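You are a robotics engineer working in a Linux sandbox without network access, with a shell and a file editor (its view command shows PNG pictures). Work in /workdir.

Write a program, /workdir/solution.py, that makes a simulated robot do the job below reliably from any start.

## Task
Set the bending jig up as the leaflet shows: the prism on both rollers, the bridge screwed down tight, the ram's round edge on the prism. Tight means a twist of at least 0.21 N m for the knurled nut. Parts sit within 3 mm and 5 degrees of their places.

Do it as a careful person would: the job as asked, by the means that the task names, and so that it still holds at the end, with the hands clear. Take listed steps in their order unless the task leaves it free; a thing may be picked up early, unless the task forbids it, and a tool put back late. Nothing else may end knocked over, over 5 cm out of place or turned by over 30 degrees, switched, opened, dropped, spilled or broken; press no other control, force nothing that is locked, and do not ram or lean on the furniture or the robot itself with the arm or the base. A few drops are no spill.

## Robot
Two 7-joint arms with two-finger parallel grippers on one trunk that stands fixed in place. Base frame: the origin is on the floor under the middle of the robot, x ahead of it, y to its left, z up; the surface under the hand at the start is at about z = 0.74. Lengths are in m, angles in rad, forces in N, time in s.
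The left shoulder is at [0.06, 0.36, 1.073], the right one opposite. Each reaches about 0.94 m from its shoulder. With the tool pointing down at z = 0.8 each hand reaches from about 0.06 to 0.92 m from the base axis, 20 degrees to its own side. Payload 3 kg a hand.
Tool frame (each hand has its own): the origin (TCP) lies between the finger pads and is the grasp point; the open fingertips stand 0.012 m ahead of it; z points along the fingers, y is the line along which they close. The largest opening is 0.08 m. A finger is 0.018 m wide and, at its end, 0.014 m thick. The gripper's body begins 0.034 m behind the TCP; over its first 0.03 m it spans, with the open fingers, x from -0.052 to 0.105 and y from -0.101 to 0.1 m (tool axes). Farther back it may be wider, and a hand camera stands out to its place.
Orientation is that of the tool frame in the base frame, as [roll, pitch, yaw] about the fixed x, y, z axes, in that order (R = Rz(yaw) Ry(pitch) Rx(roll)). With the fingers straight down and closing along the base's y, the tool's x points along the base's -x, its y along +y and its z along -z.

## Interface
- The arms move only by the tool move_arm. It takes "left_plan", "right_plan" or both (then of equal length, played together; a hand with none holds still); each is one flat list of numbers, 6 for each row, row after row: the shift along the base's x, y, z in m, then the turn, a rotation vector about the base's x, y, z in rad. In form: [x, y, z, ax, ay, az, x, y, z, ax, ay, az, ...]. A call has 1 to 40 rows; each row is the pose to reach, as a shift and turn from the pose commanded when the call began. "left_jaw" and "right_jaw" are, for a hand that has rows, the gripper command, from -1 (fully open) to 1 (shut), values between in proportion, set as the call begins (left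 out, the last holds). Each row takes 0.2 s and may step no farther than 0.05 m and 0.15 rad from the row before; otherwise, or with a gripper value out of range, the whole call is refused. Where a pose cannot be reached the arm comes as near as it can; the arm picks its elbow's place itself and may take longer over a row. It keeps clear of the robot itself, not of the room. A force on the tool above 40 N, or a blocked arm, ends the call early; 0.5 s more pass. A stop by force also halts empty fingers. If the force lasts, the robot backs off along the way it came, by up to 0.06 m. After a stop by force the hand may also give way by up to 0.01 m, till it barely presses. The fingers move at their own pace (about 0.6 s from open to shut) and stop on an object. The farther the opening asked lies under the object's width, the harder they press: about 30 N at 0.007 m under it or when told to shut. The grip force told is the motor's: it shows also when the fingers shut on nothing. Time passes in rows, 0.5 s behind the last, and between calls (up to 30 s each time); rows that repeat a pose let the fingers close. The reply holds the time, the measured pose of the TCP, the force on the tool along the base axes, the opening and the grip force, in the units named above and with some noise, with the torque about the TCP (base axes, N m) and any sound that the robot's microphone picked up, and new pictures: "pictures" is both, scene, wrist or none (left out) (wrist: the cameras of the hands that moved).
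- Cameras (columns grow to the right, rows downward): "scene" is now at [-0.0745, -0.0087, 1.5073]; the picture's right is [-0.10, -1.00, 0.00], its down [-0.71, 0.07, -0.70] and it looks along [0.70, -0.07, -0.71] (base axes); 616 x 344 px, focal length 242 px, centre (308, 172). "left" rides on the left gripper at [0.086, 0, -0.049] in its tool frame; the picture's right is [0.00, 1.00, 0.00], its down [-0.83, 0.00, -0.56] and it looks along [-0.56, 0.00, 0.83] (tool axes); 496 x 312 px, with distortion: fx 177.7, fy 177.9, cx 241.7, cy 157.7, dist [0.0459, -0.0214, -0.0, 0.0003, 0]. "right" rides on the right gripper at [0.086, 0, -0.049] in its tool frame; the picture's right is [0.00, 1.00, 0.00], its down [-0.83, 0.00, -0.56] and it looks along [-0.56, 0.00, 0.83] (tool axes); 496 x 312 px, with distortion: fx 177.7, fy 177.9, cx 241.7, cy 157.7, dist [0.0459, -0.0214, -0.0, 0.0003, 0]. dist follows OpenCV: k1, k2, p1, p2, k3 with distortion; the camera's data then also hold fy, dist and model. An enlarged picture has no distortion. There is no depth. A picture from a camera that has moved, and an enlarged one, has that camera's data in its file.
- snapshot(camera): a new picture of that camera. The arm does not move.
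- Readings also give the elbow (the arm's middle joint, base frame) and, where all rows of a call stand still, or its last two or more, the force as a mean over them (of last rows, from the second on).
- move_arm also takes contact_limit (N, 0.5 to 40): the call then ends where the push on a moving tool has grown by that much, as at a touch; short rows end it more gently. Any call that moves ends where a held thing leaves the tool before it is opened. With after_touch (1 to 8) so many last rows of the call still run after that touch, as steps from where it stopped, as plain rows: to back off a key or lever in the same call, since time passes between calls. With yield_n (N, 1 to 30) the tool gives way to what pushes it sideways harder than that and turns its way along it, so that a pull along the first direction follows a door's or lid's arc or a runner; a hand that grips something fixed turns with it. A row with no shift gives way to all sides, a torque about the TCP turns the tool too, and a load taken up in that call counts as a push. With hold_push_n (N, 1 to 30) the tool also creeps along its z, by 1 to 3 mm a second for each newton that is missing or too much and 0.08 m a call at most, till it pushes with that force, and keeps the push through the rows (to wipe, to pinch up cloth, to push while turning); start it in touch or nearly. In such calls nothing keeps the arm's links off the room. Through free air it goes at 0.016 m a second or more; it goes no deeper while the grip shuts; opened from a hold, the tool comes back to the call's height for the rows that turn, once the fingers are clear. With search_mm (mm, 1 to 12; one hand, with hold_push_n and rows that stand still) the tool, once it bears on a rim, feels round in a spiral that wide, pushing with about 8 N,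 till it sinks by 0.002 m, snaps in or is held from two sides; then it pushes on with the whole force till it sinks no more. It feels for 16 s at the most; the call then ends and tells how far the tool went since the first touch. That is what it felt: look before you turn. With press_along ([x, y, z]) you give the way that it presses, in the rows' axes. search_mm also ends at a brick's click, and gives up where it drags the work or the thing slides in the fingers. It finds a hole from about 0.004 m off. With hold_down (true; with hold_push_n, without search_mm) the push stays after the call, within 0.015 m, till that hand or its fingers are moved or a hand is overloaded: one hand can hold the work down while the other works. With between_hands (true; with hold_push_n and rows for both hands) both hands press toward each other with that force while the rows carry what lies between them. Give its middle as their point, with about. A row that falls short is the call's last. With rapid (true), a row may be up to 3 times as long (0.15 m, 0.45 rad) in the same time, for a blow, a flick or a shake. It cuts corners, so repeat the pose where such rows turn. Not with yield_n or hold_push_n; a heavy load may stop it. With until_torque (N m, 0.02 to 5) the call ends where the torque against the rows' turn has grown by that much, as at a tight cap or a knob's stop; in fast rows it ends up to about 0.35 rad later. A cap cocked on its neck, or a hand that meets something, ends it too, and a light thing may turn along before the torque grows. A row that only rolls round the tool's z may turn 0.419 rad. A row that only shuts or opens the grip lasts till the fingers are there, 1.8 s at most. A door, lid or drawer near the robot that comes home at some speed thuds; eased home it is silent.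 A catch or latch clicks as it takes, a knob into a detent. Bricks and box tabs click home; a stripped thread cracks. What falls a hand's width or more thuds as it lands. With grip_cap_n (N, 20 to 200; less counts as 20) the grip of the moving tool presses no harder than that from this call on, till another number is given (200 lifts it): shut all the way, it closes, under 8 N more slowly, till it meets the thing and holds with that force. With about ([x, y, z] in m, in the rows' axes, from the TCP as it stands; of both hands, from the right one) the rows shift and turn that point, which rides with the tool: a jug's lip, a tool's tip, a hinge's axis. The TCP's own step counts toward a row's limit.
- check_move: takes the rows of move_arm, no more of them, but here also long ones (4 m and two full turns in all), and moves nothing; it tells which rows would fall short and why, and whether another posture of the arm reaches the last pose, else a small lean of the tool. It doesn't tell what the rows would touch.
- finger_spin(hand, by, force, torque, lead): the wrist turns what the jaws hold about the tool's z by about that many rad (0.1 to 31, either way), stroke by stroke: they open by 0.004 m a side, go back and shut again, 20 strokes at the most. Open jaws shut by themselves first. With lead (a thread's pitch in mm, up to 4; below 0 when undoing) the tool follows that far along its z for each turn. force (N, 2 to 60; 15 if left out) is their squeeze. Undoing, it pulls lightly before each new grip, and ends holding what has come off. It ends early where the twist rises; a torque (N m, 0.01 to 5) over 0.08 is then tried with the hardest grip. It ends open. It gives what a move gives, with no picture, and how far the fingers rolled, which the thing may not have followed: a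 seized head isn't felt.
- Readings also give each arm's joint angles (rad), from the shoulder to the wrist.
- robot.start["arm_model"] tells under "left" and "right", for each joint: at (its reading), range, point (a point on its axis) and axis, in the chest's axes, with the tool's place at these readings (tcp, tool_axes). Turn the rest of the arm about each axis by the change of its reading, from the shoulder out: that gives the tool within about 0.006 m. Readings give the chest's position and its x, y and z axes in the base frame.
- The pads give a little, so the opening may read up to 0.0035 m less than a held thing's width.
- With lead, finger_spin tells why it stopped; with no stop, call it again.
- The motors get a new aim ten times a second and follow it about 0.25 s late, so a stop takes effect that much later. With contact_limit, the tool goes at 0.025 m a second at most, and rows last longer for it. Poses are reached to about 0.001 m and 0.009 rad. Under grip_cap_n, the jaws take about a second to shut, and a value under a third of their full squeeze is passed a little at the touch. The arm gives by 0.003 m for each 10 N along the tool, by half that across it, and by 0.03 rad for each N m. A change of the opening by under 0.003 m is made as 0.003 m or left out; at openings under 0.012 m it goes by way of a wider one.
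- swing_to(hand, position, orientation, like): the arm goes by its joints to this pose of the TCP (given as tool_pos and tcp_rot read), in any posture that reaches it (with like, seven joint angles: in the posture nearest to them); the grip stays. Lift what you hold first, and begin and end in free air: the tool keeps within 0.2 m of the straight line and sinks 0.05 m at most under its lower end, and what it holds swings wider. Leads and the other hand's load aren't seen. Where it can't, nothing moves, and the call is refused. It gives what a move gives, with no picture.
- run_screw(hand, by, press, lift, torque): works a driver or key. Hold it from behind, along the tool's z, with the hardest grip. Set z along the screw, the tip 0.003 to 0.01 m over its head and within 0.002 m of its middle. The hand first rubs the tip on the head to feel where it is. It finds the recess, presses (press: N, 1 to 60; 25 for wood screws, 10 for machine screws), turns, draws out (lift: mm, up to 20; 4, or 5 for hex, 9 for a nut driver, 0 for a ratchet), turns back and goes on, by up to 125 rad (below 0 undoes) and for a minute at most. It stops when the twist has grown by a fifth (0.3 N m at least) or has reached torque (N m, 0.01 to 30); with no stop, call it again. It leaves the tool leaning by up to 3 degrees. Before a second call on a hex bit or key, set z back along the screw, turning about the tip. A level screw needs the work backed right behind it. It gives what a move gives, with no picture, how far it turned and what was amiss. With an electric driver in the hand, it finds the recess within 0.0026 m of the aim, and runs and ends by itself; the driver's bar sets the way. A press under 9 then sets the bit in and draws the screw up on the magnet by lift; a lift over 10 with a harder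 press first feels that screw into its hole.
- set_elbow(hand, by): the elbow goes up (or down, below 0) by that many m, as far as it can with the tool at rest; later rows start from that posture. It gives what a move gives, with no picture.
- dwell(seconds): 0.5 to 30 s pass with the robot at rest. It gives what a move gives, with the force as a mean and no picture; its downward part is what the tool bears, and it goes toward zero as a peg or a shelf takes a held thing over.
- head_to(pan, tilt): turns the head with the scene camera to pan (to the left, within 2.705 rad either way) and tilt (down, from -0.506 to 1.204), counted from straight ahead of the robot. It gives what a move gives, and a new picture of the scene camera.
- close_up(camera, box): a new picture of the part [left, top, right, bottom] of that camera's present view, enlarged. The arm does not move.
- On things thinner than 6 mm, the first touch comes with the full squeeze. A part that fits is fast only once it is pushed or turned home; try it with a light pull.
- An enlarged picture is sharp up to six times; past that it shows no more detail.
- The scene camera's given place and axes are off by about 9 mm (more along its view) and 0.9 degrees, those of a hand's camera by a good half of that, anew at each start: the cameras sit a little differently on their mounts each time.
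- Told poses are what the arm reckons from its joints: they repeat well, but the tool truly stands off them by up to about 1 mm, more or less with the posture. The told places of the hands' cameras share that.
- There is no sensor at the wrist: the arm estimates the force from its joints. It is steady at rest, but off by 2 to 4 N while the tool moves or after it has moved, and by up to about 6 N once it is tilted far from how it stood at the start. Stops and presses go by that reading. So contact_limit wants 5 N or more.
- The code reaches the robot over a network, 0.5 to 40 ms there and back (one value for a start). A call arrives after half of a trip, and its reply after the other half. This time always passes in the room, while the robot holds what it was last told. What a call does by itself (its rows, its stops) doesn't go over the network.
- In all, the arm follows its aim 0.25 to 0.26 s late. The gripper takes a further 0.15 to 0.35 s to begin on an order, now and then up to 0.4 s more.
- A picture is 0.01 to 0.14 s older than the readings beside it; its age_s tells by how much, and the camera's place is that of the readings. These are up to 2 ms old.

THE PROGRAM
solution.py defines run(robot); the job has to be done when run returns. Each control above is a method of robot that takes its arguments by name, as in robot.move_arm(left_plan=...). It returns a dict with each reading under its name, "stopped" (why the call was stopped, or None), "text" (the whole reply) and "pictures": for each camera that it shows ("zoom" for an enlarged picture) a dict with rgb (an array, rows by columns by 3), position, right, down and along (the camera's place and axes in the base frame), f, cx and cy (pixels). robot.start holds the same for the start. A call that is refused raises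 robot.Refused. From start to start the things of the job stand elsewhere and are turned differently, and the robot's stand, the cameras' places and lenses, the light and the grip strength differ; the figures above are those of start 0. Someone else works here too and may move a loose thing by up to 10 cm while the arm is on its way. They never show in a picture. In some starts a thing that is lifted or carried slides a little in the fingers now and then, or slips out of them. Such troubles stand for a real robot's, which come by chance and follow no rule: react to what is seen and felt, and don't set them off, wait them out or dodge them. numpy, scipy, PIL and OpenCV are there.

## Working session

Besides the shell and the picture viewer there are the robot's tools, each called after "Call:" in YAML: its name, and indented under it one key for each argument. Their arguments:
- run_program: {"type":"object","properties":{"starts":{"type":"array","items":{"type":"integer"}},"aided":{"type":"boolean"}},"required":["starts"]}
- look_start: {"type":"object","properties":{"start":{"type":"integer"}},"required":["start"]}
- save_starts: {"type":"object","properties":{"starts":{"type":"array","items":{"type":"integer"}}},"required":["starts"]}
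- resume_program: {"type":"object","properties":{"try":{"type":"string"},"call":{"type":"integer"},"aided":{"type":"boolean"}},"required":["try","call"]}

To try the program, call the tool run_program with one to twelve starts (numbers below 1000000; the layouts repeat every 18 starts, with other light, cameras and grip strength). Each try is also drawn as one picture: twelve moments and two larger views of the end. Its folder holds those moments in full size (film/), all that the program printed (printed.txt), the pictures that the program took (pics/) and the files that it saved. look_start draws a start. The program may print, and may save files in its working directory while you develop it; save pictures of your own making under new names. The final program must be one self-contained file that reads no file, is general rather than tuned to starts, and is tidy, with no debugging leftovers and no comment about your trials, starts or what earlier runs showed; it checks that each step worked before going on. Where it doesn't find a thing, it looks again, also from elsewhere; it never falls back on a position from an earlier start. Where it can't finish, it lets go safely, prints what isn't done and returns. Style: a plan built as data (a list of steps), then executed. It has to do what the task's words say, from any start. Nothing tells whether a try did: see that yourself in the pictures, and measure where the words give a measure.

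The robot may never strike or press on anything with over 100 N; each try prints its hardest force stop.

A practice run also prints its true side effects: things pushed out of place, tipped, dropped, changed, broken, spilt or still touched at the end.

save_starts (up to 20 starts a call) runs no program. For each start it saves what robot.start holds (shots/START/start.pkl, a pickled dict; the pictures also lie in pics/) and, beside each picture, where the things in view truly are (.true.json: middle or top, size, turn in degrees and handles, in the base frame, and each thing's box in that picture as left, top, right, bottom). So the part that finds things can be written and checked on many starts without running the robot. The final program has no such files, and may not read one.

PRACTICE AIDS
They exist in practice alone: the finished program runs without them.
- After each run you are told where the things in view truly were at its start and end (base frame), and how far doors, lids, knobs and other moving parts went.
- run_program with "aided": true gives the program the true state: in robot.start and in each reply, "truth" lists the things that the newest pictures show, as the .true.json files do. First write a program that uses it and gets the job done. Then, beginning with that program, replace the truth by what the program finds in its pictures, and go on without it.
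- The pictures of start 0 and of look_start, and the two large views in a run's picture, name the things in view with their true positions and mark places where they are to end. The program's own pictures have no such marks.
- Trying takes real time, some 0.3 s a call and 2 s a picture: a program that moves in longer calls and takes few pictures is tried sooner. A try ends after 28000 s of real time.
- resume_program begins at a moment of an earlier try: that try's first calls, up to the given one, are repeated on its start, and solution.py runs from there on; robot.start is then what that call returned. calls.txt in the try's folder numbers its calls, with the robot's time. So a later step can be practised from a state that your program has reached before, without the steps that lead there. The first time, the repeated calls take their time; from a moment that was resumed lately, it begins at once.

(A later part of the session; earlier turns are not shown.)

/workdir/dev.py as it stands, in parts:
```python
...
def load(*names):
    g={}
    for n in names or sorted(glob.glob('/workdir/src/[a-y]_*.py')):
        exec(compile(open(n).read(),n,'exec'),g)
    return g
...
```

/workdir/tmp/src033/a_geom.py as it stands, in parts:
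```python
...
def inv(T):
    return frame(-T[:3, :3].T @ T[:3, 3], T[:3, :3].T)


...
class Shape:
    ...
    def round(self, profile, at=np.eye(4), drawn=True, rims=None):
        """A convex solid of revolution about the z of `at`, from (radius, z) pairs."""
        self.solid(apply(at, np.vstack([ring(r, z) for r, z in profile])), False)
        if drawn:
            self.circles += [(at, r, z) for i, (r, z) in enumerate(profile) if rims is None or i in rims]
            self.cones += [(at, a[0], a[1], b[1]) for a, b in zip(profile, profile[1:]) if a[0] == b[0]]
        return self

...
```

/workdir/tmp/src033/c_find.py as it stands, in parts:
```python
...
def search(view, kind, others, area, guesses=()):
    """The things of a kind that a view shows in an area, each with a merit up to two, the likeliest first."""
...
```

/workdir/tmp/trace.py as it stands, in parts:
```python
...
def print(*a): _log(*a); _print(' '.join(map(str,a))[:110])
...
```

```bash
cd /workdir; sed -n 205,360p runs/034_start149/trace.txt | cut -c1-170 | awk '/follow_nut/{h=$8" "$9" "$10" "$11; next} /stroke/{printf "%s h=%s | turn %s met %s grip %s\n",$1,h,$5,$7,$9; next} {print}' | cut -c1-150
```

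```text
384 h= | turn 2.0 met None grip 28.9
391 h=1.5 d [0.2 0.5] | turn 2.0 met None grip 29.0
398 h=1.2 d [-0.2 0.4] | turn 2.0 met None grip 28.4
405 h=0.5 d [0.1 1.1] | turn 2.0 met None grip 28.9
413 h=0.5 d [0.4 1.1] | turn 2.0 met 0.8 grip 28.6
420 h=1.5 d [0. 1.6] | turn 2.0 met None grip 28.4
427 h=0.6 d [0.2 0.9] | turn 2.0 met None grip 28.8
435 h=-0.1 d [-0.2 1.5] | turn 2.0 met 2.0 grip 28.7
443 h=1.7 d [-0.1 0.3] | turn 1.6 met 0.4 grip 28.9
450 h=0.8 d [0.1 1.2] | turn 2.0 met None grip 28.9
457 h=1.5 d [-0.1 0.5] | turn 2.0 met None grip 28.7
screw the far nut tight: the nut doesn't come down tight
 457  751 recover > 
 460  759  check_jig [0.9] jig [757.6, -10.8, 810.0] yaw -90 tilt 0 err [-0.4, -0.8, 0.0] tilt 0 
 463  759  survey 
      board [805.6, 191.4, 750.0] yaw -94 tilt 0 
      holder [793.9, -300.0, 754.0] yaw 90 tilt 0 
      ram [591.2, -121.4, 749.7] yaw -36 tilt 84 err [1.2, -0.4, -0.3] tilt 84
      nut [655.6, 11.8, 747.5] yaw 0 tilt 0 err [1.6, -0.2, 0.5] tilt 0 (cpu 13)
 463  759 recover done (cpu 15)
 463  759 ===== screw the far nut tight
 463  759 choose_stance right [30. 20.] 
 466  780 measure_jig [0.82, 0.94] d [-1.8, 1.4, -0.8, -0.1, 0.2, -0.4] err [1.2, 0.8, -0.8] tilt 0 tool [804.0, -11.1, 913.9] yaw 30 lean 20 
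475 h=1.8 d [0.7 1.5] | turn 2.2 met None grip 29.1
482 h=1.9 d [0.5 1.4] | turn 2.3 met None grip 28.7
490 h=2.1 d [0.1 1.5] | turn 2.2 met 0.9 grip 29.3
497 h=2.2 d [0.7 1.9] | turn 2.3 met None grip 28.8
505 h=2.0 d [0.7 1.3] | turn 2.3 met 1.5 grip 28.9
513 h=2.3 d [0.8 1.8] | turn 1.9 met 0.7 grip 29.1
520 h=1.9 d [0.6 1.3] | turn 2.3 met None grip 28.3
528 h=1.9 d [1. 1.2] | turn 1.9 met 0.7 grip 28.7
535 h=2.5 d [0.5 1.4] | turn 2.3 met None grip 28.9
543 h=2.1 d [0.8 1.2] | turn 2.3 met 2.3 grip 28.9
551 h=2.1 d [0.5 1.2] | turn 2.3 met 2.3 grip 29.0
559 h=1.8 d [0.5 1.4] | turn 2.0 met 0.8 grip 29.2
567 h=2.0 d [0.5 1.2] | turn 2.3 met 1.6 grip 28.8
574 h=2.0 d [1. 1.3] | turn 2.3 met None grip 29.2
582 h=1.7 d [0.6 1. | turn 2.3 met 2.2 grip 28.2
590 h=2.3 d [1.2 2. | turn 2.3 met 2.3 grip 29.5
598 h=1.9 d [0.8 0.8] | turn 1.2 met 0.0 grip 28.5
606 h=2.0 d [0.8 0.6] | turn 2.3 met 2.3 grip 28.9
614 h=2.1 d [1.1 0.8] | turn 2.3 met 1.2 grip 29.1
622 h=2.6 d [0.2 1. | turn 1.9 met 0.7 grip 29.1
630 h=1.8 d [1.2 0.9] | turn 1.5 met 0.3 grip 29.0
637 h=1.5 d [0.9 1.2] | turn 2.3 met None grip 29.2
645 h=1.9 d [0.9 0.9] | turn 2.3 met 1.4 grip 28.6
653 h=3.0 d [0.8 1.3] | turn 2.0 met 0.8 grip 29.0
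661 h=2.0 d [0.9 1.3] | turn 1.5 met 0.3 grip 28.8
669 h=2.2 d [1.2 1.4] | turn 1.5 met 0.3 grip 28.8
677 h=2.2 d [1. 0.9] | turn 2.3 met 1.4 grip 28.9
685 h=1.8 d [1.6 0.4] | turn 2.3 met 1.1 grip 29.3
693 h=1.9 d [1.1 0.9] | turn 1.5 met 0.3 grip 29.2
701 h=2.1 d [0.7 1.3] | turn 2.0 met 0.8 grip 29.0
709 h=1.9 d [1. 0.9] | turn 2.3 met 1.9 grip 28.9
717 h=2.0 d [0.9 1. | turn 2.3 met 1.9 grip 28.7
725 h=1.2 d [0.9 0.9] | turn 1.5 met 0.3 grip 29.3
732 h=1.8 d [0.9 1.1] | turn 2.3 met None grip 28.4
740 h=2.1 d [0.8 1.8] | turn 2.3 met 1.9 grip 28.8
747 h=0.7 d [1. 1.3] | turn 2.3 met None grip 29.3
screw the far nut tight: the nut doesn't come down tight
 747 1234 recover > 
 750 1242  check_jig [0.9] jig [757.6, -10.8, 810.0] yaw -90 tilt 0 err [-0.4, -0.8, 0.0] tilt 0 
 753 1242  survey 
      board [805.4, 189.6, 750.0] yaw -94 tilt 0 
      holder [794.4, -300.1, 754.0] yaw 90 tilt 0 
      ram [591.4, -121.3, 749.7] yaw -36 tilt 84 err [1.4, -0.3, -0.3] tilt 84
      nut [654.7, 11.6, 747.5] yaw 0 tilt 0 err [0.7, -0.4, 0.5] tilt 0 (cpu 12)
 753 1242 recover done (cpu 15)
 753 1242 ===== screw the far nut tight
 753 1242 choose_stance right [30. 20.] 
 756 1262 measure_jig [0.92, 0.99] d [0.1, 1.8, 0.1, -0.0, -0.2, -0.0] err [0.4, -0.7, 0.1] tilt 0 tool [803.5, -11.2, 913.4] yaw 30 lean 20 
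766 h=1.3 d [ 1.6 | turn 1.5 met 0.3 grip 28.7
774 h=0.9 d [1.7 0.3] | turn 1.5 met 0.3 grip 29.1
782 h=1.1 d [ 1.7 | turn 1.9 met 0.7 grip 29.2
 785 1298  measure_jig [0.9, 0.97] d [0.3, 1.4, 0.3, 0.0, 0.0, -0.1] err [-0.1, -1.1, 0.3] tilt 0 tool [804.6, -9.8, 918.5] yaw -25 lean 20 
 785 1298  misfit 0.8 mm 0.9 deg [0.3 0.4 0.6] sup [0.95, 0.99] 
 785 1298 inspect True  
 785 1298 ===== set a nut on the near post
 785 1298 choose_grip left [654.7, 11.6, 755.0] yaw 15 lean 0 > [710.8, -11.1, 885.7] yaw -30 lean 0 op 48  
 789 1310  measure True [0.97] nut [653.8, 12.9, 747.5] yaw 0 tilt 0 err [-0.2, 0.9, 0.5] tilt 0 
 789 1310 hover True (cpu 9)
 792 1323  measure True [0.96, 0.99] nut [653.6, 12.8, 747.6] yaw 0 tilt 0 err [-0.4, 0.8, 0.6] tilt 0 
 796 1328  measure_load [0.97] [-0.6, 0.1, 14.5, 23.5, -178.2, 0.1] err [-0.1, 1.1, 0.1] tilt 0 
 796 1328 take True gap 27.3 
 799 1330   measure_load [0.98] [-0.8, 0.0, 14.6, 23.5, -178.2, -0.2] err [0.1, 0.5, -0.7] tilt 1 
 799 1330   measure_jig [0.76, 0.76] d [-0.8, -0.1, -0.1, 0.0, 0.0, -0.1] err [-0.3, 0.2, -0.1] tilt 0 tool [710.3, -9.1, 911.5] yaw -30 lean 0 
 801 1333   measure_load [0.98] [-0.9, 0.0, 14.7, 23.5, -178.3, -0.1] err [0.0, -0.5, 0.2] tilt 1 
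 801 1333   measure_jig [0.85, 0.69] d [-0.2, 0.2, 0.3, -0.1, 0.0, -0.1] err [0.2, -0.4, 0.3] tilt 0 tool [710.2, -10.1, 899.4] yaw -31 lean 0 
 802 1335  aim [710.4, -9.8, 885.6] yaw -30 lean 0 
   [804 t=1338] STOP stopped in row 9 (left hand): the force on the tool changed by as much as was asked; the c
 804 1338  move False {'contact_limit': 8.0} rows 10 at [710.3, -9.0, 885.4] yaw -31 lean 0 short 4.1 mm 0.01 F [-0.1 -0.2  1.8] T [ 0.06  0.03 -0.13]
 804 1338 insert [710.3, -9.0, 885.4] yaw -31 lean 0 F [-0.1 -0.2  1.8] 
 809 1342  measure_jig [0.79, 0.87] d [-0.3, -0.0, -0.1, -0.1, 0.0, -0.2] err [-0.0, -0.3, -0.1] tilt 0 tool [710.1, -8.3, 935.5] yaw -30 lean 0 
 809 1342  misfit 0.5 mm 0.9 deg [0.  0.4 0.3] sup [0.93, 0.98] 
 809 1342 inspect True  
 809 1342 ===== screw the near nut tight
 809 1342 choose_stance left [-30.   0.] 
 812 1346 measure_jig [0.85, 0.9] d [-0.0, 0.3, -0.3, -0.2, -0.0, -0.2] err [0.3, -0.3, -0.3] tilt 0 tool [711.1, -9.1, 913.7] yaw -30 lean 0 
821 h=7.9 d [-0.6 1.7] | turn 5.0 met None grip 28.8
828 h=6.8 d [-1.3 0.9] | turn 5.0 met None grip 29.3
835 h=5.9 d [-0.9 2. | turn 5.0 met None grip 28.6
842 h=4.8 d [-0.9 1.7] | turn 5.0 met None grip 28.8
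```

```bash
cd /workdir; sed -n 325,380p runs/034_start149/calls.txt | cut -c1-260 | head -40; cat tmp/trace.py | head -120
```

```text
325 543.1 s move_arm
326 543.1 s close_up
327 543.9 s move_arm
328 545.0 s move_arm
329 549.0 s move_arm
330 549.8 s move_arm
331 550.9 s move_arm
332 551.6 s move_arm
333 555.2 s move_arm
334 555.2 s close_up
335 556.0 s move_arm
336 557.4 s move_arm
337 558.6 s move_arm
338 560.9 s move_arm
339 562.0 s move_arm
340 562.8 s move_arm
341 565.5 s move_arm
342 565.5 s close_up
343 566.3 s move_arm
344 567.4 s move_arm
345 570.1 s move_arm
346 572.8 s move_arm
347 574.1 s move_arm
348 574.9 s move_arm
349 578.4 s move_arm
350 578.4 s close_up
351 579.2 s move_arm
352 580.3 s move_arm
353 584.6 s move_arm
354 585.6 s move_arm
355 586.3 s move_arm
356 589.8 s move_arm
357 589.8 s close_up
358 590.6 s move_arm
359 591.7 s move_arm
360 596.5 s move_arm
361 597.6 s move_arm
362 598.3 s move_arm
363 602.0 s move_arm
364 602.0 s close_up
def _pv(T): return np.round(np.r_[T[:3,3]*1000,np.degrees(rotvec(T))],1).tolist()
def _ds(T):
    y,l=yaw_and_lean(T); return '%s yaw %.0f lean %.0f'%(np.round(T[:3,3]*1000,1).tolist(),np.degrees(y),np.degrees(np.linalg.norm(l)))
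SPY=[None]; DEPTH=[0]
_print=print
def print(*a): _log(*a); _print(' '.join(map(str,a))[:110])
def _p(*a): _log('%4d %4.0f'%(SPY[0].n,SPY[0].clock),' '*DEPTH[0]+' '.join(str(x) for x in a))
def _err(t):
    tr=[x for x in (SPY[0].truth or []) if KINDS.get(x['name'])==t.kind]
    if not tr and t.kind in('jig','leaflet'): tr=[x for x in (SPY[0].start.get('truth') or []) if KINDS.get(x['name'])==t.kind]
    if not tr: return ''
    u=min(tr,key=lambda x:np.linalg.norm(np.array(x['centre'])-t.middle))
    return 'err %s tilt %s'%(np.round((t.middle-u['centre'])*1000,1).tolist(),u['tilt'])
def _th(t): return '%s %s yaw %.0f tilt %.0f %s'%(t.kind,np.round(t.middle*1000,1).tolist(),np.degrees(heading(t.pose[:,0])),np.degrees(angle_between(t.pose[:3,2],Z)),_err(t))
def _wrap(cls,name,after=None,before=None):
    f=getattr(cls,name) if cls else globals()[name]
    def w(*a,**k):
        old=SPY[0].tag; SPY[0].tag=name
        if before: _p(name,'>',before(*a,**k))
        DEPTH[0]+=1; t0=time.process_time()
        try: r=f(*a,**k)
        finally: DEPTH[0]-=1; SPY[0].tag=old
        if after:
            s=after(r,*a,**k)
            if s is not None: _p(name,s,'(cpu %.0f)'%(time.process_time()-t0) if time.process_time()-t0>8 else '')
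        return r
    if cls: setattr(cls,name,w)
    else: globals()[name]=w
LAST=[None]
def _ref(r,*a,**k): LAST[0]=np.round(r,2).tolist()
_wrap(None,'refine',_ref)
_wrap(None,'calibrate',lambda r,v,j,*a:'%s mount %s jig %s'%(np.round(r,2),_pv(v[0].mount.pose),_th(j)))
_wrap(None,'choose_grip',lambda r,*a,**k:r and '%s %s > %s op %.0f %s'%(r.arm.hand,_ds(r.grasp),_ds(r.goal@r.pose),r.opening*1000,'rough' if a[4:] else '') or 'NONE')
_wrap(None,'choose_stance',lambda r,*a:'%s %s'%(r[0].hand,np.degrees(r[2:]).round()))
_wrap(None,'misfit',lambda r,t,p:'%.1f mm %.1f deg %s sup %s'%(r[0]*1000,np.degrees(r[1]),np.round((t.middle-t.at(p).middle)*1000,1),LAST[0]))
_wrap(Lookout,'survey',lambda r,s,k:'\n      '.join(['']+[_th(t) for t in s.room.things if t.kind in k and t.seat is None]))
_wrap(Lookout,'measure',lambda r,s,p,v,gs:'%s %s %s'%(r,np.round([supports([Edges(w,p,.001,s.room.besides(p)+w.hand)])[0] for w in (p.views if r else [v])],2).tolist(),_th(p))); _wrap(Lookout,'study',lambda *a:'done',lambda *a:''); _wrap(Job,'push',lambda *a:'done',lambda *a:'')
_wrap(None,'choose_push',lambda r,*a,**k:r and '%s %s by %s'%(r.arm.hand,_ds(r.grasp),np.round((r.goal-r.part.pose)[:3,3],3)) or 'NONE')
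_wrap(Lookout,'measure_load',lambda r,s,a,v:'%s %s %s'%(LAST[0],_pv(a.load.pose),_err(a.load.at(v.tool@a.load.pose))))
_wrap(Lookout,'measure_jig',lambda r,s,a,v,*x:'%s d %s %s tool %s'%(LAST[0],_pv(inv(a.jig)@s.room.jig.pose),_err(s.room.jig),_ds(v[0].tool)))
_wrap(Lookout,'inspect',lambda r,*a:'%s %s'%(r[0],'' if r[0] else _th(r[1])))
_wrap(Lookout,'follow_nut',lambda r,s,a,n:'gap %.1f %s h %.1f d %s'%(a.gap*1000,LAST[0],(n.seat[2,3]-NUT_Z)*1000,np.round((n.jig.place-a.jig[:3,3])*1000,1)[:2]))
_wrap(Job,'stroke',lambda r,s,st,q:'turn %.1f met %s grip %s'%(st.yaw-r[0].yaw,r[1] and round(r[1],1),SPY[0].grip))
_wrap(Lookout,'check_jig',lambda r,s:'%s %s'%(LAST[0],_th(s.room.jig)))
_wrap(Job,'hover',lambda r,*a:r); _wrap(Job,'take',lambda r,s,g:'%s gap %.1f'%(r,g.arm.gap*1000))
_wrap(Job,'aim',lambda r,*a:_ds(r)); _wrap(Job,'insert',lambda r,s,a,seat:'%s F %s'%(_ds(a.pose),a.force))
_wrap(Job,'recover',lambda *a:'done',lambda *a:''); _wrap(Job,'set_down',lambda *a:'done',lambda *a:''); _wrap(Arm,"relax",lambda r,a,q,T:"%s wanted %s"%(a.q,q is not None and q.round(2))); _wrap(Job,"nudge",lambda r,*a:r)
_wrap(Arm,'move',lambda r,a,p,*x,**k:None if r and 'hold_push_n' not in k or 'torque grew' in (a.stop or '') else '%s %s rows %d at %s short %.1f mm %.2f F %s T %s q %s'%(r,k,len(p),_ds(a.pose),apart(a.pose,p[-1])[0]*1000,apart(a.pose,p[-1])[1],a.force,a.torque,a.q.round(2)))
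for _i,_s in enumerate(PLAN):
    def _mk(s):
        def f(job,*a):
            _p('=====',s.name)
            try: pickle.dump([(t.kind,t.pose,t.seat) for t in job.room.things]+[[(x.camera.mount.pose,x.jig) for x in job.arms]],open('state_%03d.pkl'%SPY[0].n,'wb'))
            except Exception as e: print(e)
            try: return s.action(job,*a)
            except Exception as e:
                if not isinstance(e,Trouble): _log(traceback.format_exc())
                raise
        return f
    PLAN[_i]=_s._replace(action=_mk(_s))
_run=run
def run(robot):
    SPY[0]=Spy(robot)
    try: _run(SPY[0])
    except Exception: print(traceback.format_exc())
```

```bash
cd /workdir; cat tmp/logwrap.py; cat dev.sh build.sh; python3 - <<'E'
import glob,re
for f in sorted(glob.glob('runs/0[23]*/trace.txt')):
    L=open(f).read().split('\n'); out=[]
    for l in L:
        m=re.search(r'choose_stance (\w+) \[\s*([-\d.]+)\s+([-\d.]+)',l)
        if m: out.append([m.group(1)[0]+m.group(3),[],0])
        m=re.search(r'follow_nut.* h ([-\d.]+)',l)
        if m: h=float(m.group(1))
        m=re.search(r'stroke turn ([\d.]+) met (\S+) grip ([\d.]+)',l)
        if m and out:
            out[-1][2]=m.group(3)
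            if out[-1][1] or (m.group(2)!='None' and h<2.2): out[-1][1].append(m.group(2).replace('None','-'))
    if out: print(f[5:-10],out[0][2],' | '.join(o[0]+' '+','.join(o[1][:9]) for o in out))
E
```

```text
import pickle, time, traceback
def _log(*a):
    with open('trace.txt','a') as h: h.write(' '.join(map(str,a))+'\n')
class Spy:
    """Development wrapper: logs pictures, readings and truth."""
    def __init__(s,robot):
        s._r=robot; s.start=robot.start; s.Refused=robot.Refused; s.log=[]; s.truth=robot.start.get('truth'); s.n=0; s.tag=''; s.clock=0; s.grip=0
        pickle.dump(robot.start,open('start.pkl','wb'))
    def __getattr__(s,name):
        def call(**kw):
            r=getattr(s._r,name)(**kw); s.n+=1; s.clock=r.get('clock',s.clock)
            pics=r.get('pictures') or {}
            if kw.get('until_torque'): s.grip=max(r.get('left_finger_force',0),r.get('right_finger_force',0))
            if pics:
                s.truth=r.get('truth')
                e=dict(n=s.n,cam=kw.get('camera'),tag=s.tag,truth=s.truth,reply={k:v for k,v in r.items() if k not in('pictures','text','truth')})
                pickle.dump(e,open('pics.pkl','ab'))
            if r.get('stopped') and 'torque grew' not in r['stopped']: _log('   [%d t=%.0f] STOP'%(s.n,s.clock),r['stopped'][:90])
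            if r.get('heard'): _log('   [%d t=%.0f] HEARD'%(s.n,s.clock),r['heard'])
            return r
        return call
KINDS={'support roller':'roller','concrete prism':'prism','blue bridge':'bridge','loading ram':'ram','knurled nut':'nut','parts board':'board','wooden holder':'holder','bending jig base':'jig','leaflet':'leaflet'}
def true_thing(t):
    k=KINDS[t['name']]; yaw=deg(t['yaw']); c=np.array(t['centre'])
    R=rot(Z*yaw)
    if k=='ram': R=R@rot(Y*deg(t['tilt']))
    if k=='roller': R=rot(Z*(yaw+np.pi/2))@rot(Z*np.pi/2)
    if k=='roller': R=rot(Z*yaw)
    mid=SHAPES[k].bounds.mean(axis=0)
    if k=='board': mid=np.array([0,0,0.01])
    return Thing(k,SHAPES[k],frame(c-R@mid,R))
cd /workdir; cat src/[a-y]_*.py tmp/logwrap.py tmp/trace.py $1 > solution.py; python3 -c "import solution"
cd /workdir; cat src/[a-y]_*.py > solution.py; python3 -c "import solution"
020_start10 0 l0.  | l0. 
020_start12 0 l0.  | l0. 
020_start15 0 r5.  | l0. 
020_start16 0 l0.  | l0. 
020_start17 0 l0.  | l0. 
020_start19 0 l0.  | l0. 
020_start20 0 r0.  | l0. 
020_start25 0 r0.  | l0. 
020_start27 0 l0.  | l0. 
020_start3 0 l0.  | r0. 
020_start5 0 r20.  | l0.  | r0.  | r0.  | r0.  | r0. 
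021_start36 24.6 l20. 0.4,0.7,-,0.4,-,0.5,0.0,0.0 | l0. 3.4,0.3,0.3
021_start38 36.9 r0. 0.1,0.1,0.1 | l0. 0.7,1.1,0.3,0.1
021_start40 26.2 l5. 3.1,3.6,0.0,0.0 | l0. 3.5,0.0,0.5
021_start42 22.0 r0. 0.8,0.3,0.3 | r0. 4.1,0.3,0.3
021_start47 41.1 l0. 1.2,0.3,0.1 | l0. 0.3,-,1.6,0.0,0.0
021_start49 21.5 r0. 0.0,0.0,0.5 | r0. 1.2,0.1,0.3
021_start5 38.0 r20. 1.9,0.4,0.0,0.0
021_start53 33.6 l0. 3.1,0.1,0.1
021_start8 21.8 l0. 0.4,0.0,-,2.2,-,0.0,-,0.0,0.0 | l0. 4.6,2.4,0.0,0.4
022_start42 21.7 r0. 3.5,0.4,0.4 | r0. 3.2,0.1,0.1
022_start5 38.1 l20. 2.0,-,-,-,2.0,0.7,0.4 | r0. 1.2,0.3,0.1
022_start50 23.1 l0. 3.6,0.0,0.1 | l0. 3.1,0.0,-,0.0,0.0,0.0
022_start53 33.7 l0. 3.1,0.3,0.1 | l0. 3.0,0.0,0.0
022_start55 21.7 l0. 4.1,0.5,0.1,-,-,3.2,0.0,0.0 | l0. 1.2,0.3,0.4
022_start57 24.0 l0. 2.3,0.8,0.1,0.3 | r0. 3.0,0.0,0.1
022_start61 39.7 r0. 2.7,4.3,0.0,0.0 | l0. 0.8,0.0,0.0
022_start63 21.8 l0. 3.6,0.1,1.2,0.1,0.1 | l0. 1.8,-,0.5,0.1,0.1
022_start64 34.2 l0. 3.0,0.0,0.0 | l0. 3.5,0.0,0.0
022_start69 0 r5.  | r5.  | r5.  | l0. 3.8,0.0,0.0 | l0. 3.4,0.1,0.0
034_start145 35.5 l0. 3.9,0.0,0.0 | l0. 0.1,-,2.2,0.0,0.0
034_start146 28.3 r0. 3.1,0.0,0.0 | l0. 3.2,0.0,0.0
034_start147 29.7 l0. 3.5,0.4,0.0 | l0. 3.2,0.1,0.1
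034_start149 28.7 l20. 1.9,0.3,0.8,-,-,-,0.4,-,- | r20. 0.9,-,1.5,0.7,-,0.7,-,2.3,2.3 | r20. 0.3,0.3,0.7 | l0. 3.2,0.1,0.1
034_start150 31.7 r0. 3.8,0.0,0.0 | r0. 3.6,0.0,0.0
034_start151 31.2 r0. 4.6,0.0,0.0 | l0. 3.2,0.0,0.0
034_start152 25.0 l0. 1.6,0.1,0.0 | l0. 4.2,1.4,0.9,0.0,0.0
034_start153 41.5 l0. 3.1,0.0,0.0 | l0. 3.2,0.3,0.3
034_start154 38.6 l0. 4.7,1.6,2.2,0.0,0.0 | l0. 3.2,3.9,0.0,4.6,0.0,0.0
034_start155 26.9 l0. 3.9,2.6,0.7,0.0 | l0. 3.5,0.3,0.3
034_start156 37.0 l0. 0.8,0.3,0.0 | l0. 3.2,0.0,0.3
```

```bash
cd /workdir/tmp; cat > ny.py <<'E'
import pickle,sys,glob,numpy as np
for name in sys.argv[1:]:
    d=glob.glob('/workdir/runs/'+name)[0]; f=open(d+'/pics.pkl','rb'); out=[];last=0
    while True:
        try: e=pickle.load(f)
        except EOFError: break
        if e['tag'] in('follow_nut','inspect') and e['truth']:
            n=[t for t in e['truth'] if t['name']=='knurled nut' and t['centre'][2]>0.85]
            if n:
                h='left' if e['cam']=='left' else 'right'
                t=min(n,key=lambda t:np.linalg.norm(np.array(t['centre'])-e['reply'][h+'_tool_pos']))
                if not out: print(t)
                out.append('%d:%s/%s'%(e['n'],t['yaw'],t['centre'][2]))
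    print(name,' '.join(out))
E
python3 ny.py 034_start149 034_start146 034_start153 034_start152 021_start36
```

```text
Traceback (most recent call last):
  File "/workdir/tmp/ny.py", line 11, in <module>
    t=min(n,key=lambda t:np.linalg.norm(np.array(t['centre'])-e['reply'][h+'_tool_pos']))
  File "/workdir/tmp/ny.py", line 11, in <lambda>
    t=min(n,key=lambda t:np.linalg.norm(np.array(t['centre'])-e['reply'][h+'_tool_pos']))
                                                              ~~~~~~~~~~^^^^^^^^^^^^^^^
KeyError: 'left_tool_pos'
```

```bash
cd /workdir/tmp; sed -i "s/t=min(n,key=.*/t=n[0] if len(n)==1 else min(n,key=lambda t:t['centre'][0])/" ny.py; python3 ny.py 034_start149 034_start146 034_start153 034_start152 021_start36
```

```text
{'name': 'knurled nut', 'centre': [0.806, -0.01, 0.878], 'size': [0.028, 0.028, 0.015], 'yaw': 145.0, 'tilt': 0, 'foot_top_z': [0.87, 0.885]}
034_start149 177:145.0/0.878 178:145.0/0.878 185:145.0/0.878 192:28.0/0.878 199:-88.0/0.877 206:156.0/0.877 213:40.0/0.876 220:-74.0/0.876 227:167.0/0.876 234:51.0/0.875 241:-67.0/0.875 249:174.0/0.874 256:56.0/0.874 263:-60.0/0.873 270:-176.0/0.873 277:67.0/0.873 284:-46.0/0.872 291:-161.0/0.872 298:83.0/0.871 305:-37.0/0.871 312:-157.0/0.871 319:124.0/0.87 326:123.0/0.87 334:122.0/0.87 342:121.0/0.87 350:121.0/0.87 357:120.0/0.87 364:120.0/0.87 371:119.0/0.87 379:119.0/0.87 386:118.0/0.87 393:118.0/0.87 400:118.0/0.87 407:117.0/0.87 415:117.0/0.87 422:117.0/0.87 429:117.0/0.87 437:116.0/0.87 445:116.0/0.87 452:116.0/0.87 470:116.0/0.87 477:115.0/0.87 484:115.0/0.87 492:115.0/0.87 499:115.0/0.87 507:113.0/0.87 515:111.0/0.87 522:111.0/0.87 530:107.0/0.87 537:105.0/0.87 545:103.0/0.87 553:103.0/0.87 561:103.0/0.87 569:103.0/0.87 576:103.0/0.87 584:100.0/0.87 592:100.0/0.87 600:99.0/0.87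 608:98.0/0.87 616:95.0/0.87 624:95.0/0.87 632:93.0/0.87 639:92.0/0.87 647:91.0/0.87 655:91.0/0.87 663:91.0/0.87 671:91.0/0.87 679:91.0/0.87 687:91.0/0.87 695:91.0/0.87 703:92.0/0.87 711:92.0/0.87 719:92.0/0.87 727:92.0/0.87 734:92.0/0.87 742:92.0/0.87 760:92.0/0.87 768:92.0/0.87 776:92.0/0.87 784:92.0/0.87 785:92.0/0.87 808:36.0/0.878 809:36.0/0.878 816:36.0/0.878 823:110.0/0.877 830:-177.0/0.876 837:-99.0/0.875 844:-27.0/0.874 851:47.0/0.873 858:122.0/0.872 865:-165.0/0.871 873:12.0/0.87 881:12.0/0.87 889:11.0/0.87 890:11.0/0.87 918:11.0/0.87 919:11.0/0.87
{'name': 'knurled nut', 'centre': [0.706, 0.04, 0.878], 'size': [0.028, 0.028, 0.015], 'yaw': 94.0, 'tilt': 0, 'foot_top_z': [0.87, 0.885]}
034_start146 141:94.0/0.878 142:94.0/0.878 149:94.0/0.878 156:169.0/0.877 163:-118.0/0.876 170:-43.0/0.875 177:29.0/0.874 184:102.0/0.873 191:177.0/0.872 198:-110.0/0.871 206:72.0/0.87 214:72.0/0.87 222:71.0/0.87 223:71.0/0.87 249:82.0/0.878 250:82.0/0.878 257:82.0/0.878 264:156.0/0.877 271:-131.0/0.876 278:-57.0/0.875 285:16.0/0.874 292:90.0/0.873 299:166.0/0.872 306:-120.0/0.871 314:62.0/0.87 322:61.0/0.87 330:61.0/0.87 331:61.0/0.87 354:61.0/0.87 355:61.0/0.87
{'name': 'knurled nut', 'centre': [0.756, 0.09, 0.878], 'size': [0.028, 0.028, 0.015], 'yaw': -43.0, 'tilt': 0, 'foot_top_z': [0.87, 0.885]}
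034_start153 142:-43.0/0.878 143:-43.0/0.878 150:-43.0/0.878 157:30.0/0.877 164:105.0/0.876 171:178.0/0.875 178:-105.0/0.874 185:-32.0/0.873 192:45.0/0.872 199:118.0/0.871 207:-69.0/0.87 215:-69.0/0.87 223:-70.0/0.87 224:-70.0/0.87 246:17.0/0.878 247:17.0/0.878 254:17.0/0.878 261:91.0/0.877 268:165.0/0.876 275:-121.0/0.875 282:-44.0/0.874 289:29.0/0.873 296:106.0/0.872 303:179.0/0.871 311:-8.0/0.87 319:-8.0/0.87 327:-9.0/0.87 328:-9.0/0.87 352:-9.0/0.87 353:-9.0/0.87
{'name': 'knurled nut', 'centre': [0.756, 0.04, 0.878], 'size': [0.028, 0.028, 0.015], 'yaw': 88.0, 'tilt': 0, 'foot_top_z': [0.87, 0.885]}
034_start152 140:88.0/0.878 141:88.0/0.878 148:88.0/0.878 155:163.0/0.877 163:62.0/0.877 170:136.0/0.876 177:-150.0/0.875 184:-76.0/0.874 191:-3.0/0.873 198:76.0/0.872 205:149.0/0.871 213:68.0/0.87 221:67.0/0.87 229:67.0/0.87 230:67.0/0.87 252:-59.0/0.878 253:-59.0/0.878 260:-59.0/0.878 267:16.0/0.877 274:90.0/0.876 281:165.0/0.875 288:-121.0/0.874 295:-44.0/0.873 302:29.0/0.872 310:105.0/0.871 318:-42.0/0.871 326:-81.0/0.87 334:-82.0/0.87 342:-82.0/0.87 343:-82.0/0.87 366:-82.0/0.87 367:-82.0/0.87
{'name': 'knurled nut', 'centre': [0.806, -0.01, 0.878], 'size': [0.028, 0.028, 0.015], 'yaw': -82.0, 'tilt': 0, 'foot_top_z': [0.87, 0.885]}
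021_start36 187:-82.0/0.878 188:-82.0/0.878 195:-82.0/0.878 202:163.0/0.878 209:49.0/0.877 216:-67.0/0.877 223:174.0/0.876 230:56.0/0.876 237:-61.0/0.876 244:-178.0/0.875 251:65.0/0.875 258:-49.0/0.874 265:-161.0/0.874 272:82.0/0.874 279:-37.0/0.873 286:-154.0/0.873 293:89.0/0.872 300:-28.0/0.872 307:-144.0/0.872 314:100.0/0.871 321:-11.0/0.871 328:-105.0/0.87 335:-106.0/0.87 342:-108.0/0.87 349:-108.0/0.87 356:-109.0/0.87 364:-109.0/0.87 372:-110.0/0.87 379:-111.0/0.87 387:-111.0/0.87 394:-111.0/0.87 402:-112.0/0.87 410:-112.0/0.87 418:-112.0/0.87 419:-112.0/0.87 441:32.0/0.878 442:32.0/0.878 449:32.0/0.878 456:106.0/0.877 463:-180.0/0.876 470:-109.0/0.875 477:-35.0/0.874 484:38.0/0.873 491:112.0/0.872 498:-174.0/0.871 506:10.0/0.87 514:9.0/0.87 522:9.0/0.87 523:9.0/0.87 547:9.0/0.87 548:9.0/0.87
```

```bash
cd /workdir; grep -n "follow_nut\|stroke" runs/021_start49/trace.txt | sed -n 16,24p | cut -c1-120; cat > solution.py <<'E'
import numpy as np
from scipy.spatial.transform import Rotation
def run(robot):
    r=robot.start
    h=min(('left','right'),key=lambda h:r[h+'_tool_pos'][2])
    def mv(rows,**k):
        nonlocal r
        R=Rotation.from_euler('xyz',r[h+'_tcp_rot']).as_matrix()
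        r=robot.move_arm(**{h+'_plan':np.ravel([[0,0,0,0,0,a] for a in rows]).tolist()},about=(0.005*R[:,2]).tolist(),**k)
        return r[h+'_torque'][2]
    for rep in range(2):
        for jaw in (0.05,1):
            mv([0],**{h+'_jaw':jaw}); t=[mv([0]*6)]
            for i in range(7): t.append(mv([-0.135]*7))
            g=r[h+'_finger_force']
            mv([0],**{h+'_jaw':0.05}); t.append(mv([0]*6))
            print(h,'jaw',jaw,'grip',g,np.round(t,2).tolist())
            mv(list(0.135*np.arange(1,8)))
E
```

```text
175: 241  400 stroke turn 5.0 met None grip 21.0 
176: 243  403 follow_nut [0.95] h 0.8 d [-1.4 -0.7] 
177: 248  411 stroke turn 5.0 met None grip 20.8 
178: 250  414 follow_nut [0.98] h -0.0 d [ 0.1 -2. ] 
179: 256  422 stroke turn 1.2 met 0.0 grip 20.8 
180: 258  424 follow_nut [0.98] h 0.4 d [-0.5 -2. ] 
181: 264  431 stroke turn 1.2 met 0.0 grip 20.9 
182: 266  433 follow_nut [0.97] h -0.3 d [-0.5 -2. ] 
183: 272  442 stroke turn 1.8 met 0.5 grip 21.5 
```

Call:
resume_program:
  try: "021_start49"
  call: 258

```text
start 49: the program ran to its end; ended at 507 s after 48 calls; force stops 0; side effects: none; picture: runs/035_start49/film.png
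truly, at the start (base frame, m): support roller middle [0.639, 0.202, 0.761], turned -111.0 degrees; support roller middle [0.618, 0.144, 0.761], turned -111.0 degrees; concrete prism middle [0.418, -0.047, 0.76], turned 154.0 degrees; blue bridge middle [0.737, -0.137, 0.749], turned -160.0 degrees; loading ram middle [0.453, -0.319, 0.75], turned -176.0 degrees; knurled nut middle [0.521, 0.054, 0.747], turned 125.0 degrees; knurled nut middle [0.688, 0.019, 0.747], turned -96.0 degrees; parts board middle [0.661, 0.161, 0.75], turned -111.0 degrees; bending jig base middle [0.608, -0.11, 0.81], turned -90.0 degrees; wooden holder middle [0.643, -0.4, 0.754], turned -90.0 degrees
truly, at the end (base frame, m): support roller middle [0.608, -0.16, 0.78], turned -90.0 degrees; support roller middle [0.609, -0.06, 0.78], turned -90.0 degrees; concrete prism middle [0.608, -0.11, 0.805], turned -90.0 degrees; blue bridge middle [0.608, -0.11, 0.854], turned -90.0 degrees; loading ram middle [0.453, -0.319, 0.75], turned -176.0 degrees; knurled nut middle [0.521, 0.054, 0.747], turned 125.0 degrees; knurled nut middle [0.656, -0.11, 0.87], turned -102.0 degrees; bending jig base middle [0.608, -0.11, 0.81], turned -90.0 degrees; leaflet middle [0.899, -0.098, 0.873], turned -89.0 degrees; parts board middle [0.662, 0.163, 0.75], turned -111.0 degrees; wooden holder middle [0.643, -0.4, 0.754], turned -90.0 degrees
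right jaw 0.05 grip 0.1 [0.03, 0.01, -0.11, -0.05, 0.04, -0.03, -0.02, -0.02, -0.03]
right jaw 1 grip 21.3 [0.24, 0.17, -0.02, 0.05, 0.22, 0.1, 0.04, 0.12, 0.0]
right jaw 0.05 grip 0.0 [0.01, 0.16, 0.03, -0.07, 0.04, 0.13, 0.09, 0.0, 0.0]
right jaw 1 grip 20.8 [0.11, 0.07, 0.08, 0.05, 0.22, 0.01, -0.05, 0.1, 0.09]
```

Call:
resume_program:
  try: "034_start149"
  call: 342

```text
start 149: the program ran to its end; ended at 647 s after 48 calls; force stops 0; side effects: none; picture: runs/036_start149/film.png
truly, at the start (base frame, m): support roller middle [0.774, 0.224, 0.761], turned -94.0 degrees; support roller middle [0.769, 0.163, 0.761], turned -94.0 degrees; concrete prism middle [0.623, -0.276, 0.76], turned -85.0 degrees; blue bridge middle [0.878, -0.119, 0.749], turned 8.0 degrees; loading ram middle [0.59, -0.121, 0.75], turned -36.0 degrees; knurled nut middle [0.654, 0.012, 0.747], turned 81.0 degrees; knurled nut middle [0.606, 0.184, 0.747], turned 161.0 degrees; parts board middle [0.807, 0.191, 0.75], turned -94.0 degrees; bending jig base middle [0.758, -0.01, 0.81], turned -90.0 degrees
truly, at the end (base frame, m): support roller middle [0.759, -0.06, 0.78], turned -90.0 degrees; support roller middle [0.758, 0.04, 0.78], turned -90.0 degrees; concrete prism middle [0.757, -0.011, 0.805], turned -90.0 degrees; blue bridge middle [0.758, -0.01, 0.854], turned -90.0 degrees; loading ram middle [0.59, -0.121, 0.75], turned -36.0 degrees; knurled nut middle [0.654, 0.012, 0.747], turned 81.0 degrees; knurled nut middle [0.806, -0.01, 0.87], turned 120.0 degrees; bending jig base middle [0.758, -0.01, 0.81], turned -90.0 degrees; parts board middle [0.807, 0.192, 0.75], turned -94.0 degrees; leaflet middle [1.05, -0.023, 0.873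], turned -87.0 degrees; wooden holder middle [0.793, -0.3, 0.754], turned -90.0 degrees
left jaw 0.05 grip 0.0 [-0.13, -0.04, 0.03, -0.22, -0.14, -0.18, -0.08, -0.09, -0.09]
left jaw 1 grip 29.5 [-0.2, -0.17, -0.13, 0.17, -0.04, -0.16, -0.11, 0.14, -0.17]
left jaw 0.05 grip 0.1 [-0.12, -0.05, 0.15, -0.15, -0.05, -0.35, -0.19, -0.21, -0.2]
left jaw 1 grip 28.9 [-0.21, -0.36, -0.18, 0.21, -0.02, -0.2, -0.06, -0.03, -0.18]
```

```bash
cd /workdir; grep -l -i "finger_spin" runs/*/calls.txt | head; cat > solution.py <<'E'
import numpy as np
from scipy.spatial.transform import Rotation
def run(robot):
    r=robot.start
    h=min(('left','right'),key=lambda h:r[h+'_tool_pos'][2])
    R0=Rotation.from_euler('xyz',r[h+'_tcp_rot']); p0=np.array(r[h+'_tool_pos'])
    def nut():
        t=robot.snapshot(camera=h)['truth']; return [x['yaw'] for x in t if x['name']=='knurled nut' and x['centre'][2]>.85]
    def mv(rows,**k):
        nonlocal r
        R=Rotation.from_euler('xyz',r[h+'_tcp_rot']).as_matrix()
        r=robot.move_arm(**{h+'_plan':np.ravel([[0,0,0,0,0,a] for a in rows]).tolist()},about=(0.005*R[:,2]).tolist(),**k)
    def back():
        nonlocal r
        a=(R0*Rotation.from_euler('xyz',r[h+'_tcp_rot']).inv()).as_rotvec()[2]; n=int(abs(a)/0.135)+1
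        mv(list(a*np.arange(1,n+1)/n))
        d=p0-r[h+'_tool_pos']; r=robot.move_arm(**{h+'_plan':list(d)+[0,0,0]})
    for jaw in (0.05,1):
        out=[]
        for th in ((0.05,0.08,0.11,0.14,0.18) if jaw<1 else (0.2,0.25,0.3,0.35,0.4,0.45,0.5,0.6)):
            mv([0],**{h+'_jaw':jaw}); mv(list(-0.135*np.arange(1,14)),until_torque=th)
            a=(R0*Rotation.from_euler('xyz',r[h+'_tcp_rot']).inv()).as_rotvec()[2]
            out.append('%.2f:%s'%(th,'%.1f'%a if r['stopped'] else '-'))
            mv([0],**{h+'_jaw':0.05}); back()
        print(h,jaw,' '.join(out),nut())
    if abs(R0.as_matrix()[2,2])>0.99:
        for th in (0.21,0.3,0.5):
            r=robot.finger_spin(hand=h,by=2,torque=th,lead=1.25,force=60); print(th,r['stopped'],r['text'][:420],nut())
E
```

```text
runs/007_start10/calls.txt
runs/008_start0/calls.txt
runs/009_start0/calls.txt
runs/010_start10/calls.txt
runs/011_start10/calls.txt
runs/012_start10/calls.txt
```

Call:
resume_program:
  try: "021_start49"
  call: 258
  aided: true

```text
start 49: the program ran to its end; ended at 569 s after 73 calls; force stops 0; side effects: none; picture: runs/037_start49/film.png
truly, at the start (base frame, m): support roller middle [0.639, 0.202, 0.761], turned -111.0 degrees; support roller middle [0.618, 0.144, 0.761], turned -111.0 degrees; concrete prism middle [0.418, -0.047, 0.76], turned 154.0 degrees; blue bridge middle [0.737, -0.137, 0.749], turned -160.0 degrees; loading ram middle [0.453, -0.319, 0.75], turned -176.0 degrees; knurled nut middle [0.521, 0.054, 0.747], turned 125.0 degrees; knurled nut middle [0.688, 0.019, 0.747], turned -96.0 degrees; parts board middle [0.661, 0.161, 0.75], turned -111.0 degrees; bending jig base middle [0.608, -0.11, 0.81], turned -90.0 degrees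; wooden holder middle [0.643, -0.4, 0.754], turned -90.0 degrees
truly, at the end (base frame, m): support roller middle [0.609, -0.06, 0.78], turned -90.0 degrees; concrete prism middle [0.608, -0.11, 0.805], turned -90.0 degrees; blue bridge middle [0.608, -0.11, 0.854], turned -90.0 degrees; loading ram middle [0.453, -0.319, 0.75], turned -176.0 degrees; knurled nut middle [0.521, 0.054, 0.747], turned 125.0 degrees; knurled nut middle [0.656, -0.11, 0.87], turned -104.0 degrees; bending jig base middle [0.608, -0.11, 0.81], turned -90.0 degrees; leaflet middle [0.899, -0.098, 0.873], turned -89.0 degrees; parts board middle [0.662, 0.163, 0.75], turned -111.0 degrees; wooden holder middle [0.643, -0.4, 0.754], turned -90.0 degrees
right 0.05 0.05:1.2 0.08:0.1 0.11:0.3 0.14:- 0.18:- [-101.0]
right 1 0.20:0.0 0.25:0.1 0.30:0.5 0.35:1.6 0.40:- 0.45:- 0.50:- 0.60:- [-103.0]
0.21 None clock: 531.6
left_tool_pos: [0.4182, 0.499, 1.0203]
left_tcp_rot: [3.14, 0.002, -3.136]
left_wrist_force: [0.5, -1.9, 0.1]
left_mean force: [0.43, -2.03, 0.14]
left_torque: [0.08, 0.12, 0.11]
left_finger_gap: 0.0178
left_finger_force: 0.1
left_joint angles: [0.279, -0.541, -0.642, 2.646, -0.382, 0.976, -0.063]
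left_elbow: [-0.0281, 0.4371, 1.3782]
right_tool_pos: [0.6547, -0.1092, 0.8797]
right_tcp_rot: [3.135, 0.005 [-103.0]
0.3 None clock: 559.5
left_tool_pos: [0.4182, 0.499, 1.0203]
left_tcp_rot: [3.14, 0.002, -3.136]
left_wrist_force: [0.1, -2.2, 0.7]
left_mean force: [0.16, -2.11, 0.73]
left_torque: [0.1, 0.09, 0.07]
left_finger_gap: 0.0178
left_finger_force: 0.1
left_joint angles: [0.279, -0.541, -0.641, 2.646, -0.382, 0.976, -0.065]
left_elbow: [-0.0281, 0.4371, 1.3782]
right_tool_pos: [0.6562, -0.1112, 0.8795]
right_tcp_rot: [3.136, -0.004 [-104.0]
0.5 None clock: 568.5
left_tool_pos: [0.4182, 0.499, 1.0203]
left_tcp_rot: [3.14, 0.002, -3.136]
left_wrist_force: [1.6, -2.7, 0.9]
left_mean force: [1.48, -2.71, 0.87]
left_torque: [0.16, 0.2, 0.19]
left_finger_gap: 0.0178
left_finger_force: 0.1
left_joint angles: [0.279, -0.539, -0.641, 2.646, -0.382, 0.976, -0.065]
left_elbow: [-0.0281, 0.4371, 1.3782]
right_tool_pos: [0.6558, -0.1095, 0.8791]
right_tcp_rot: [-3.141, -0.00 [-104.0]
```

Call:
resume_program:
  try: "034_start149"
  call: 342
  aided: true

```text
start 149: the program ran to its end; ended at 680 s after 67 calls; force stops 0; side effects: none; picture: runs/038_start149/film.png
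truly, at the start (base frame, m): support roller middle [0.774, 0.224, 0.761], turned -94.0 degrees; support roller middle [0.769, 0.163, 0.761], turned -94.0 degrees; concrete prism middle [0.623, -0.276, 0.76], turned -85.0 degrees; blue bridge middle [0.878, -0.119, 0.749], turned 8.0 degrees; loading ram middle [0.59, -0.121, 0.75], turned -36.0 degrees; knurled nut middle [0.654, 0.012, 0.747], turned 81.0 degrees; knurled nut middle [0.606, 0.184, 0.747], turned 161.0 degrees; parts board middle [0.807, 0.191, 0.75], turned -94.0 degrees; bending jig base middle [0.758, -0.01, 0.81], turned -90.0 degrees
truly, at the end (base frame, m): concrete prism middle [0.758, -0.011, 0.805], turned -90.0 degrees; blue bridge middle [0.758, -0.01, 0.854], turned -90.0 degrees; loading ram middle [0.59, -0.121, 0.75], turned -36.0 degrees; knurled nut middle [0.654, 0.012, 0.747], turned 81.0 degrees; knurled nut middle [0.807, -0.01, 0.87], turned 119.0 degrees; bending jig base middle [0.759, -0.01, 0.81], turned -90.0 degrees; parts board middle [0.807, 0.192, 0.75], turned -94.0 degrees; leaflet middle [1.05, -0.023, 0.873], turned -87.0 degrees; wooden holder middle [0.793, -0.3, 0.754], turned -90.0 degrees
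left 0.05 0.05:- 0.08:- 0.11:- 0.14:- 0.18:- [121.0]
left 1 0.20:1.3 0.25:0.6 0.30:- 0.35:- 0.40:- 0.45:- 0.50:- 0.60:- [119.0]
```

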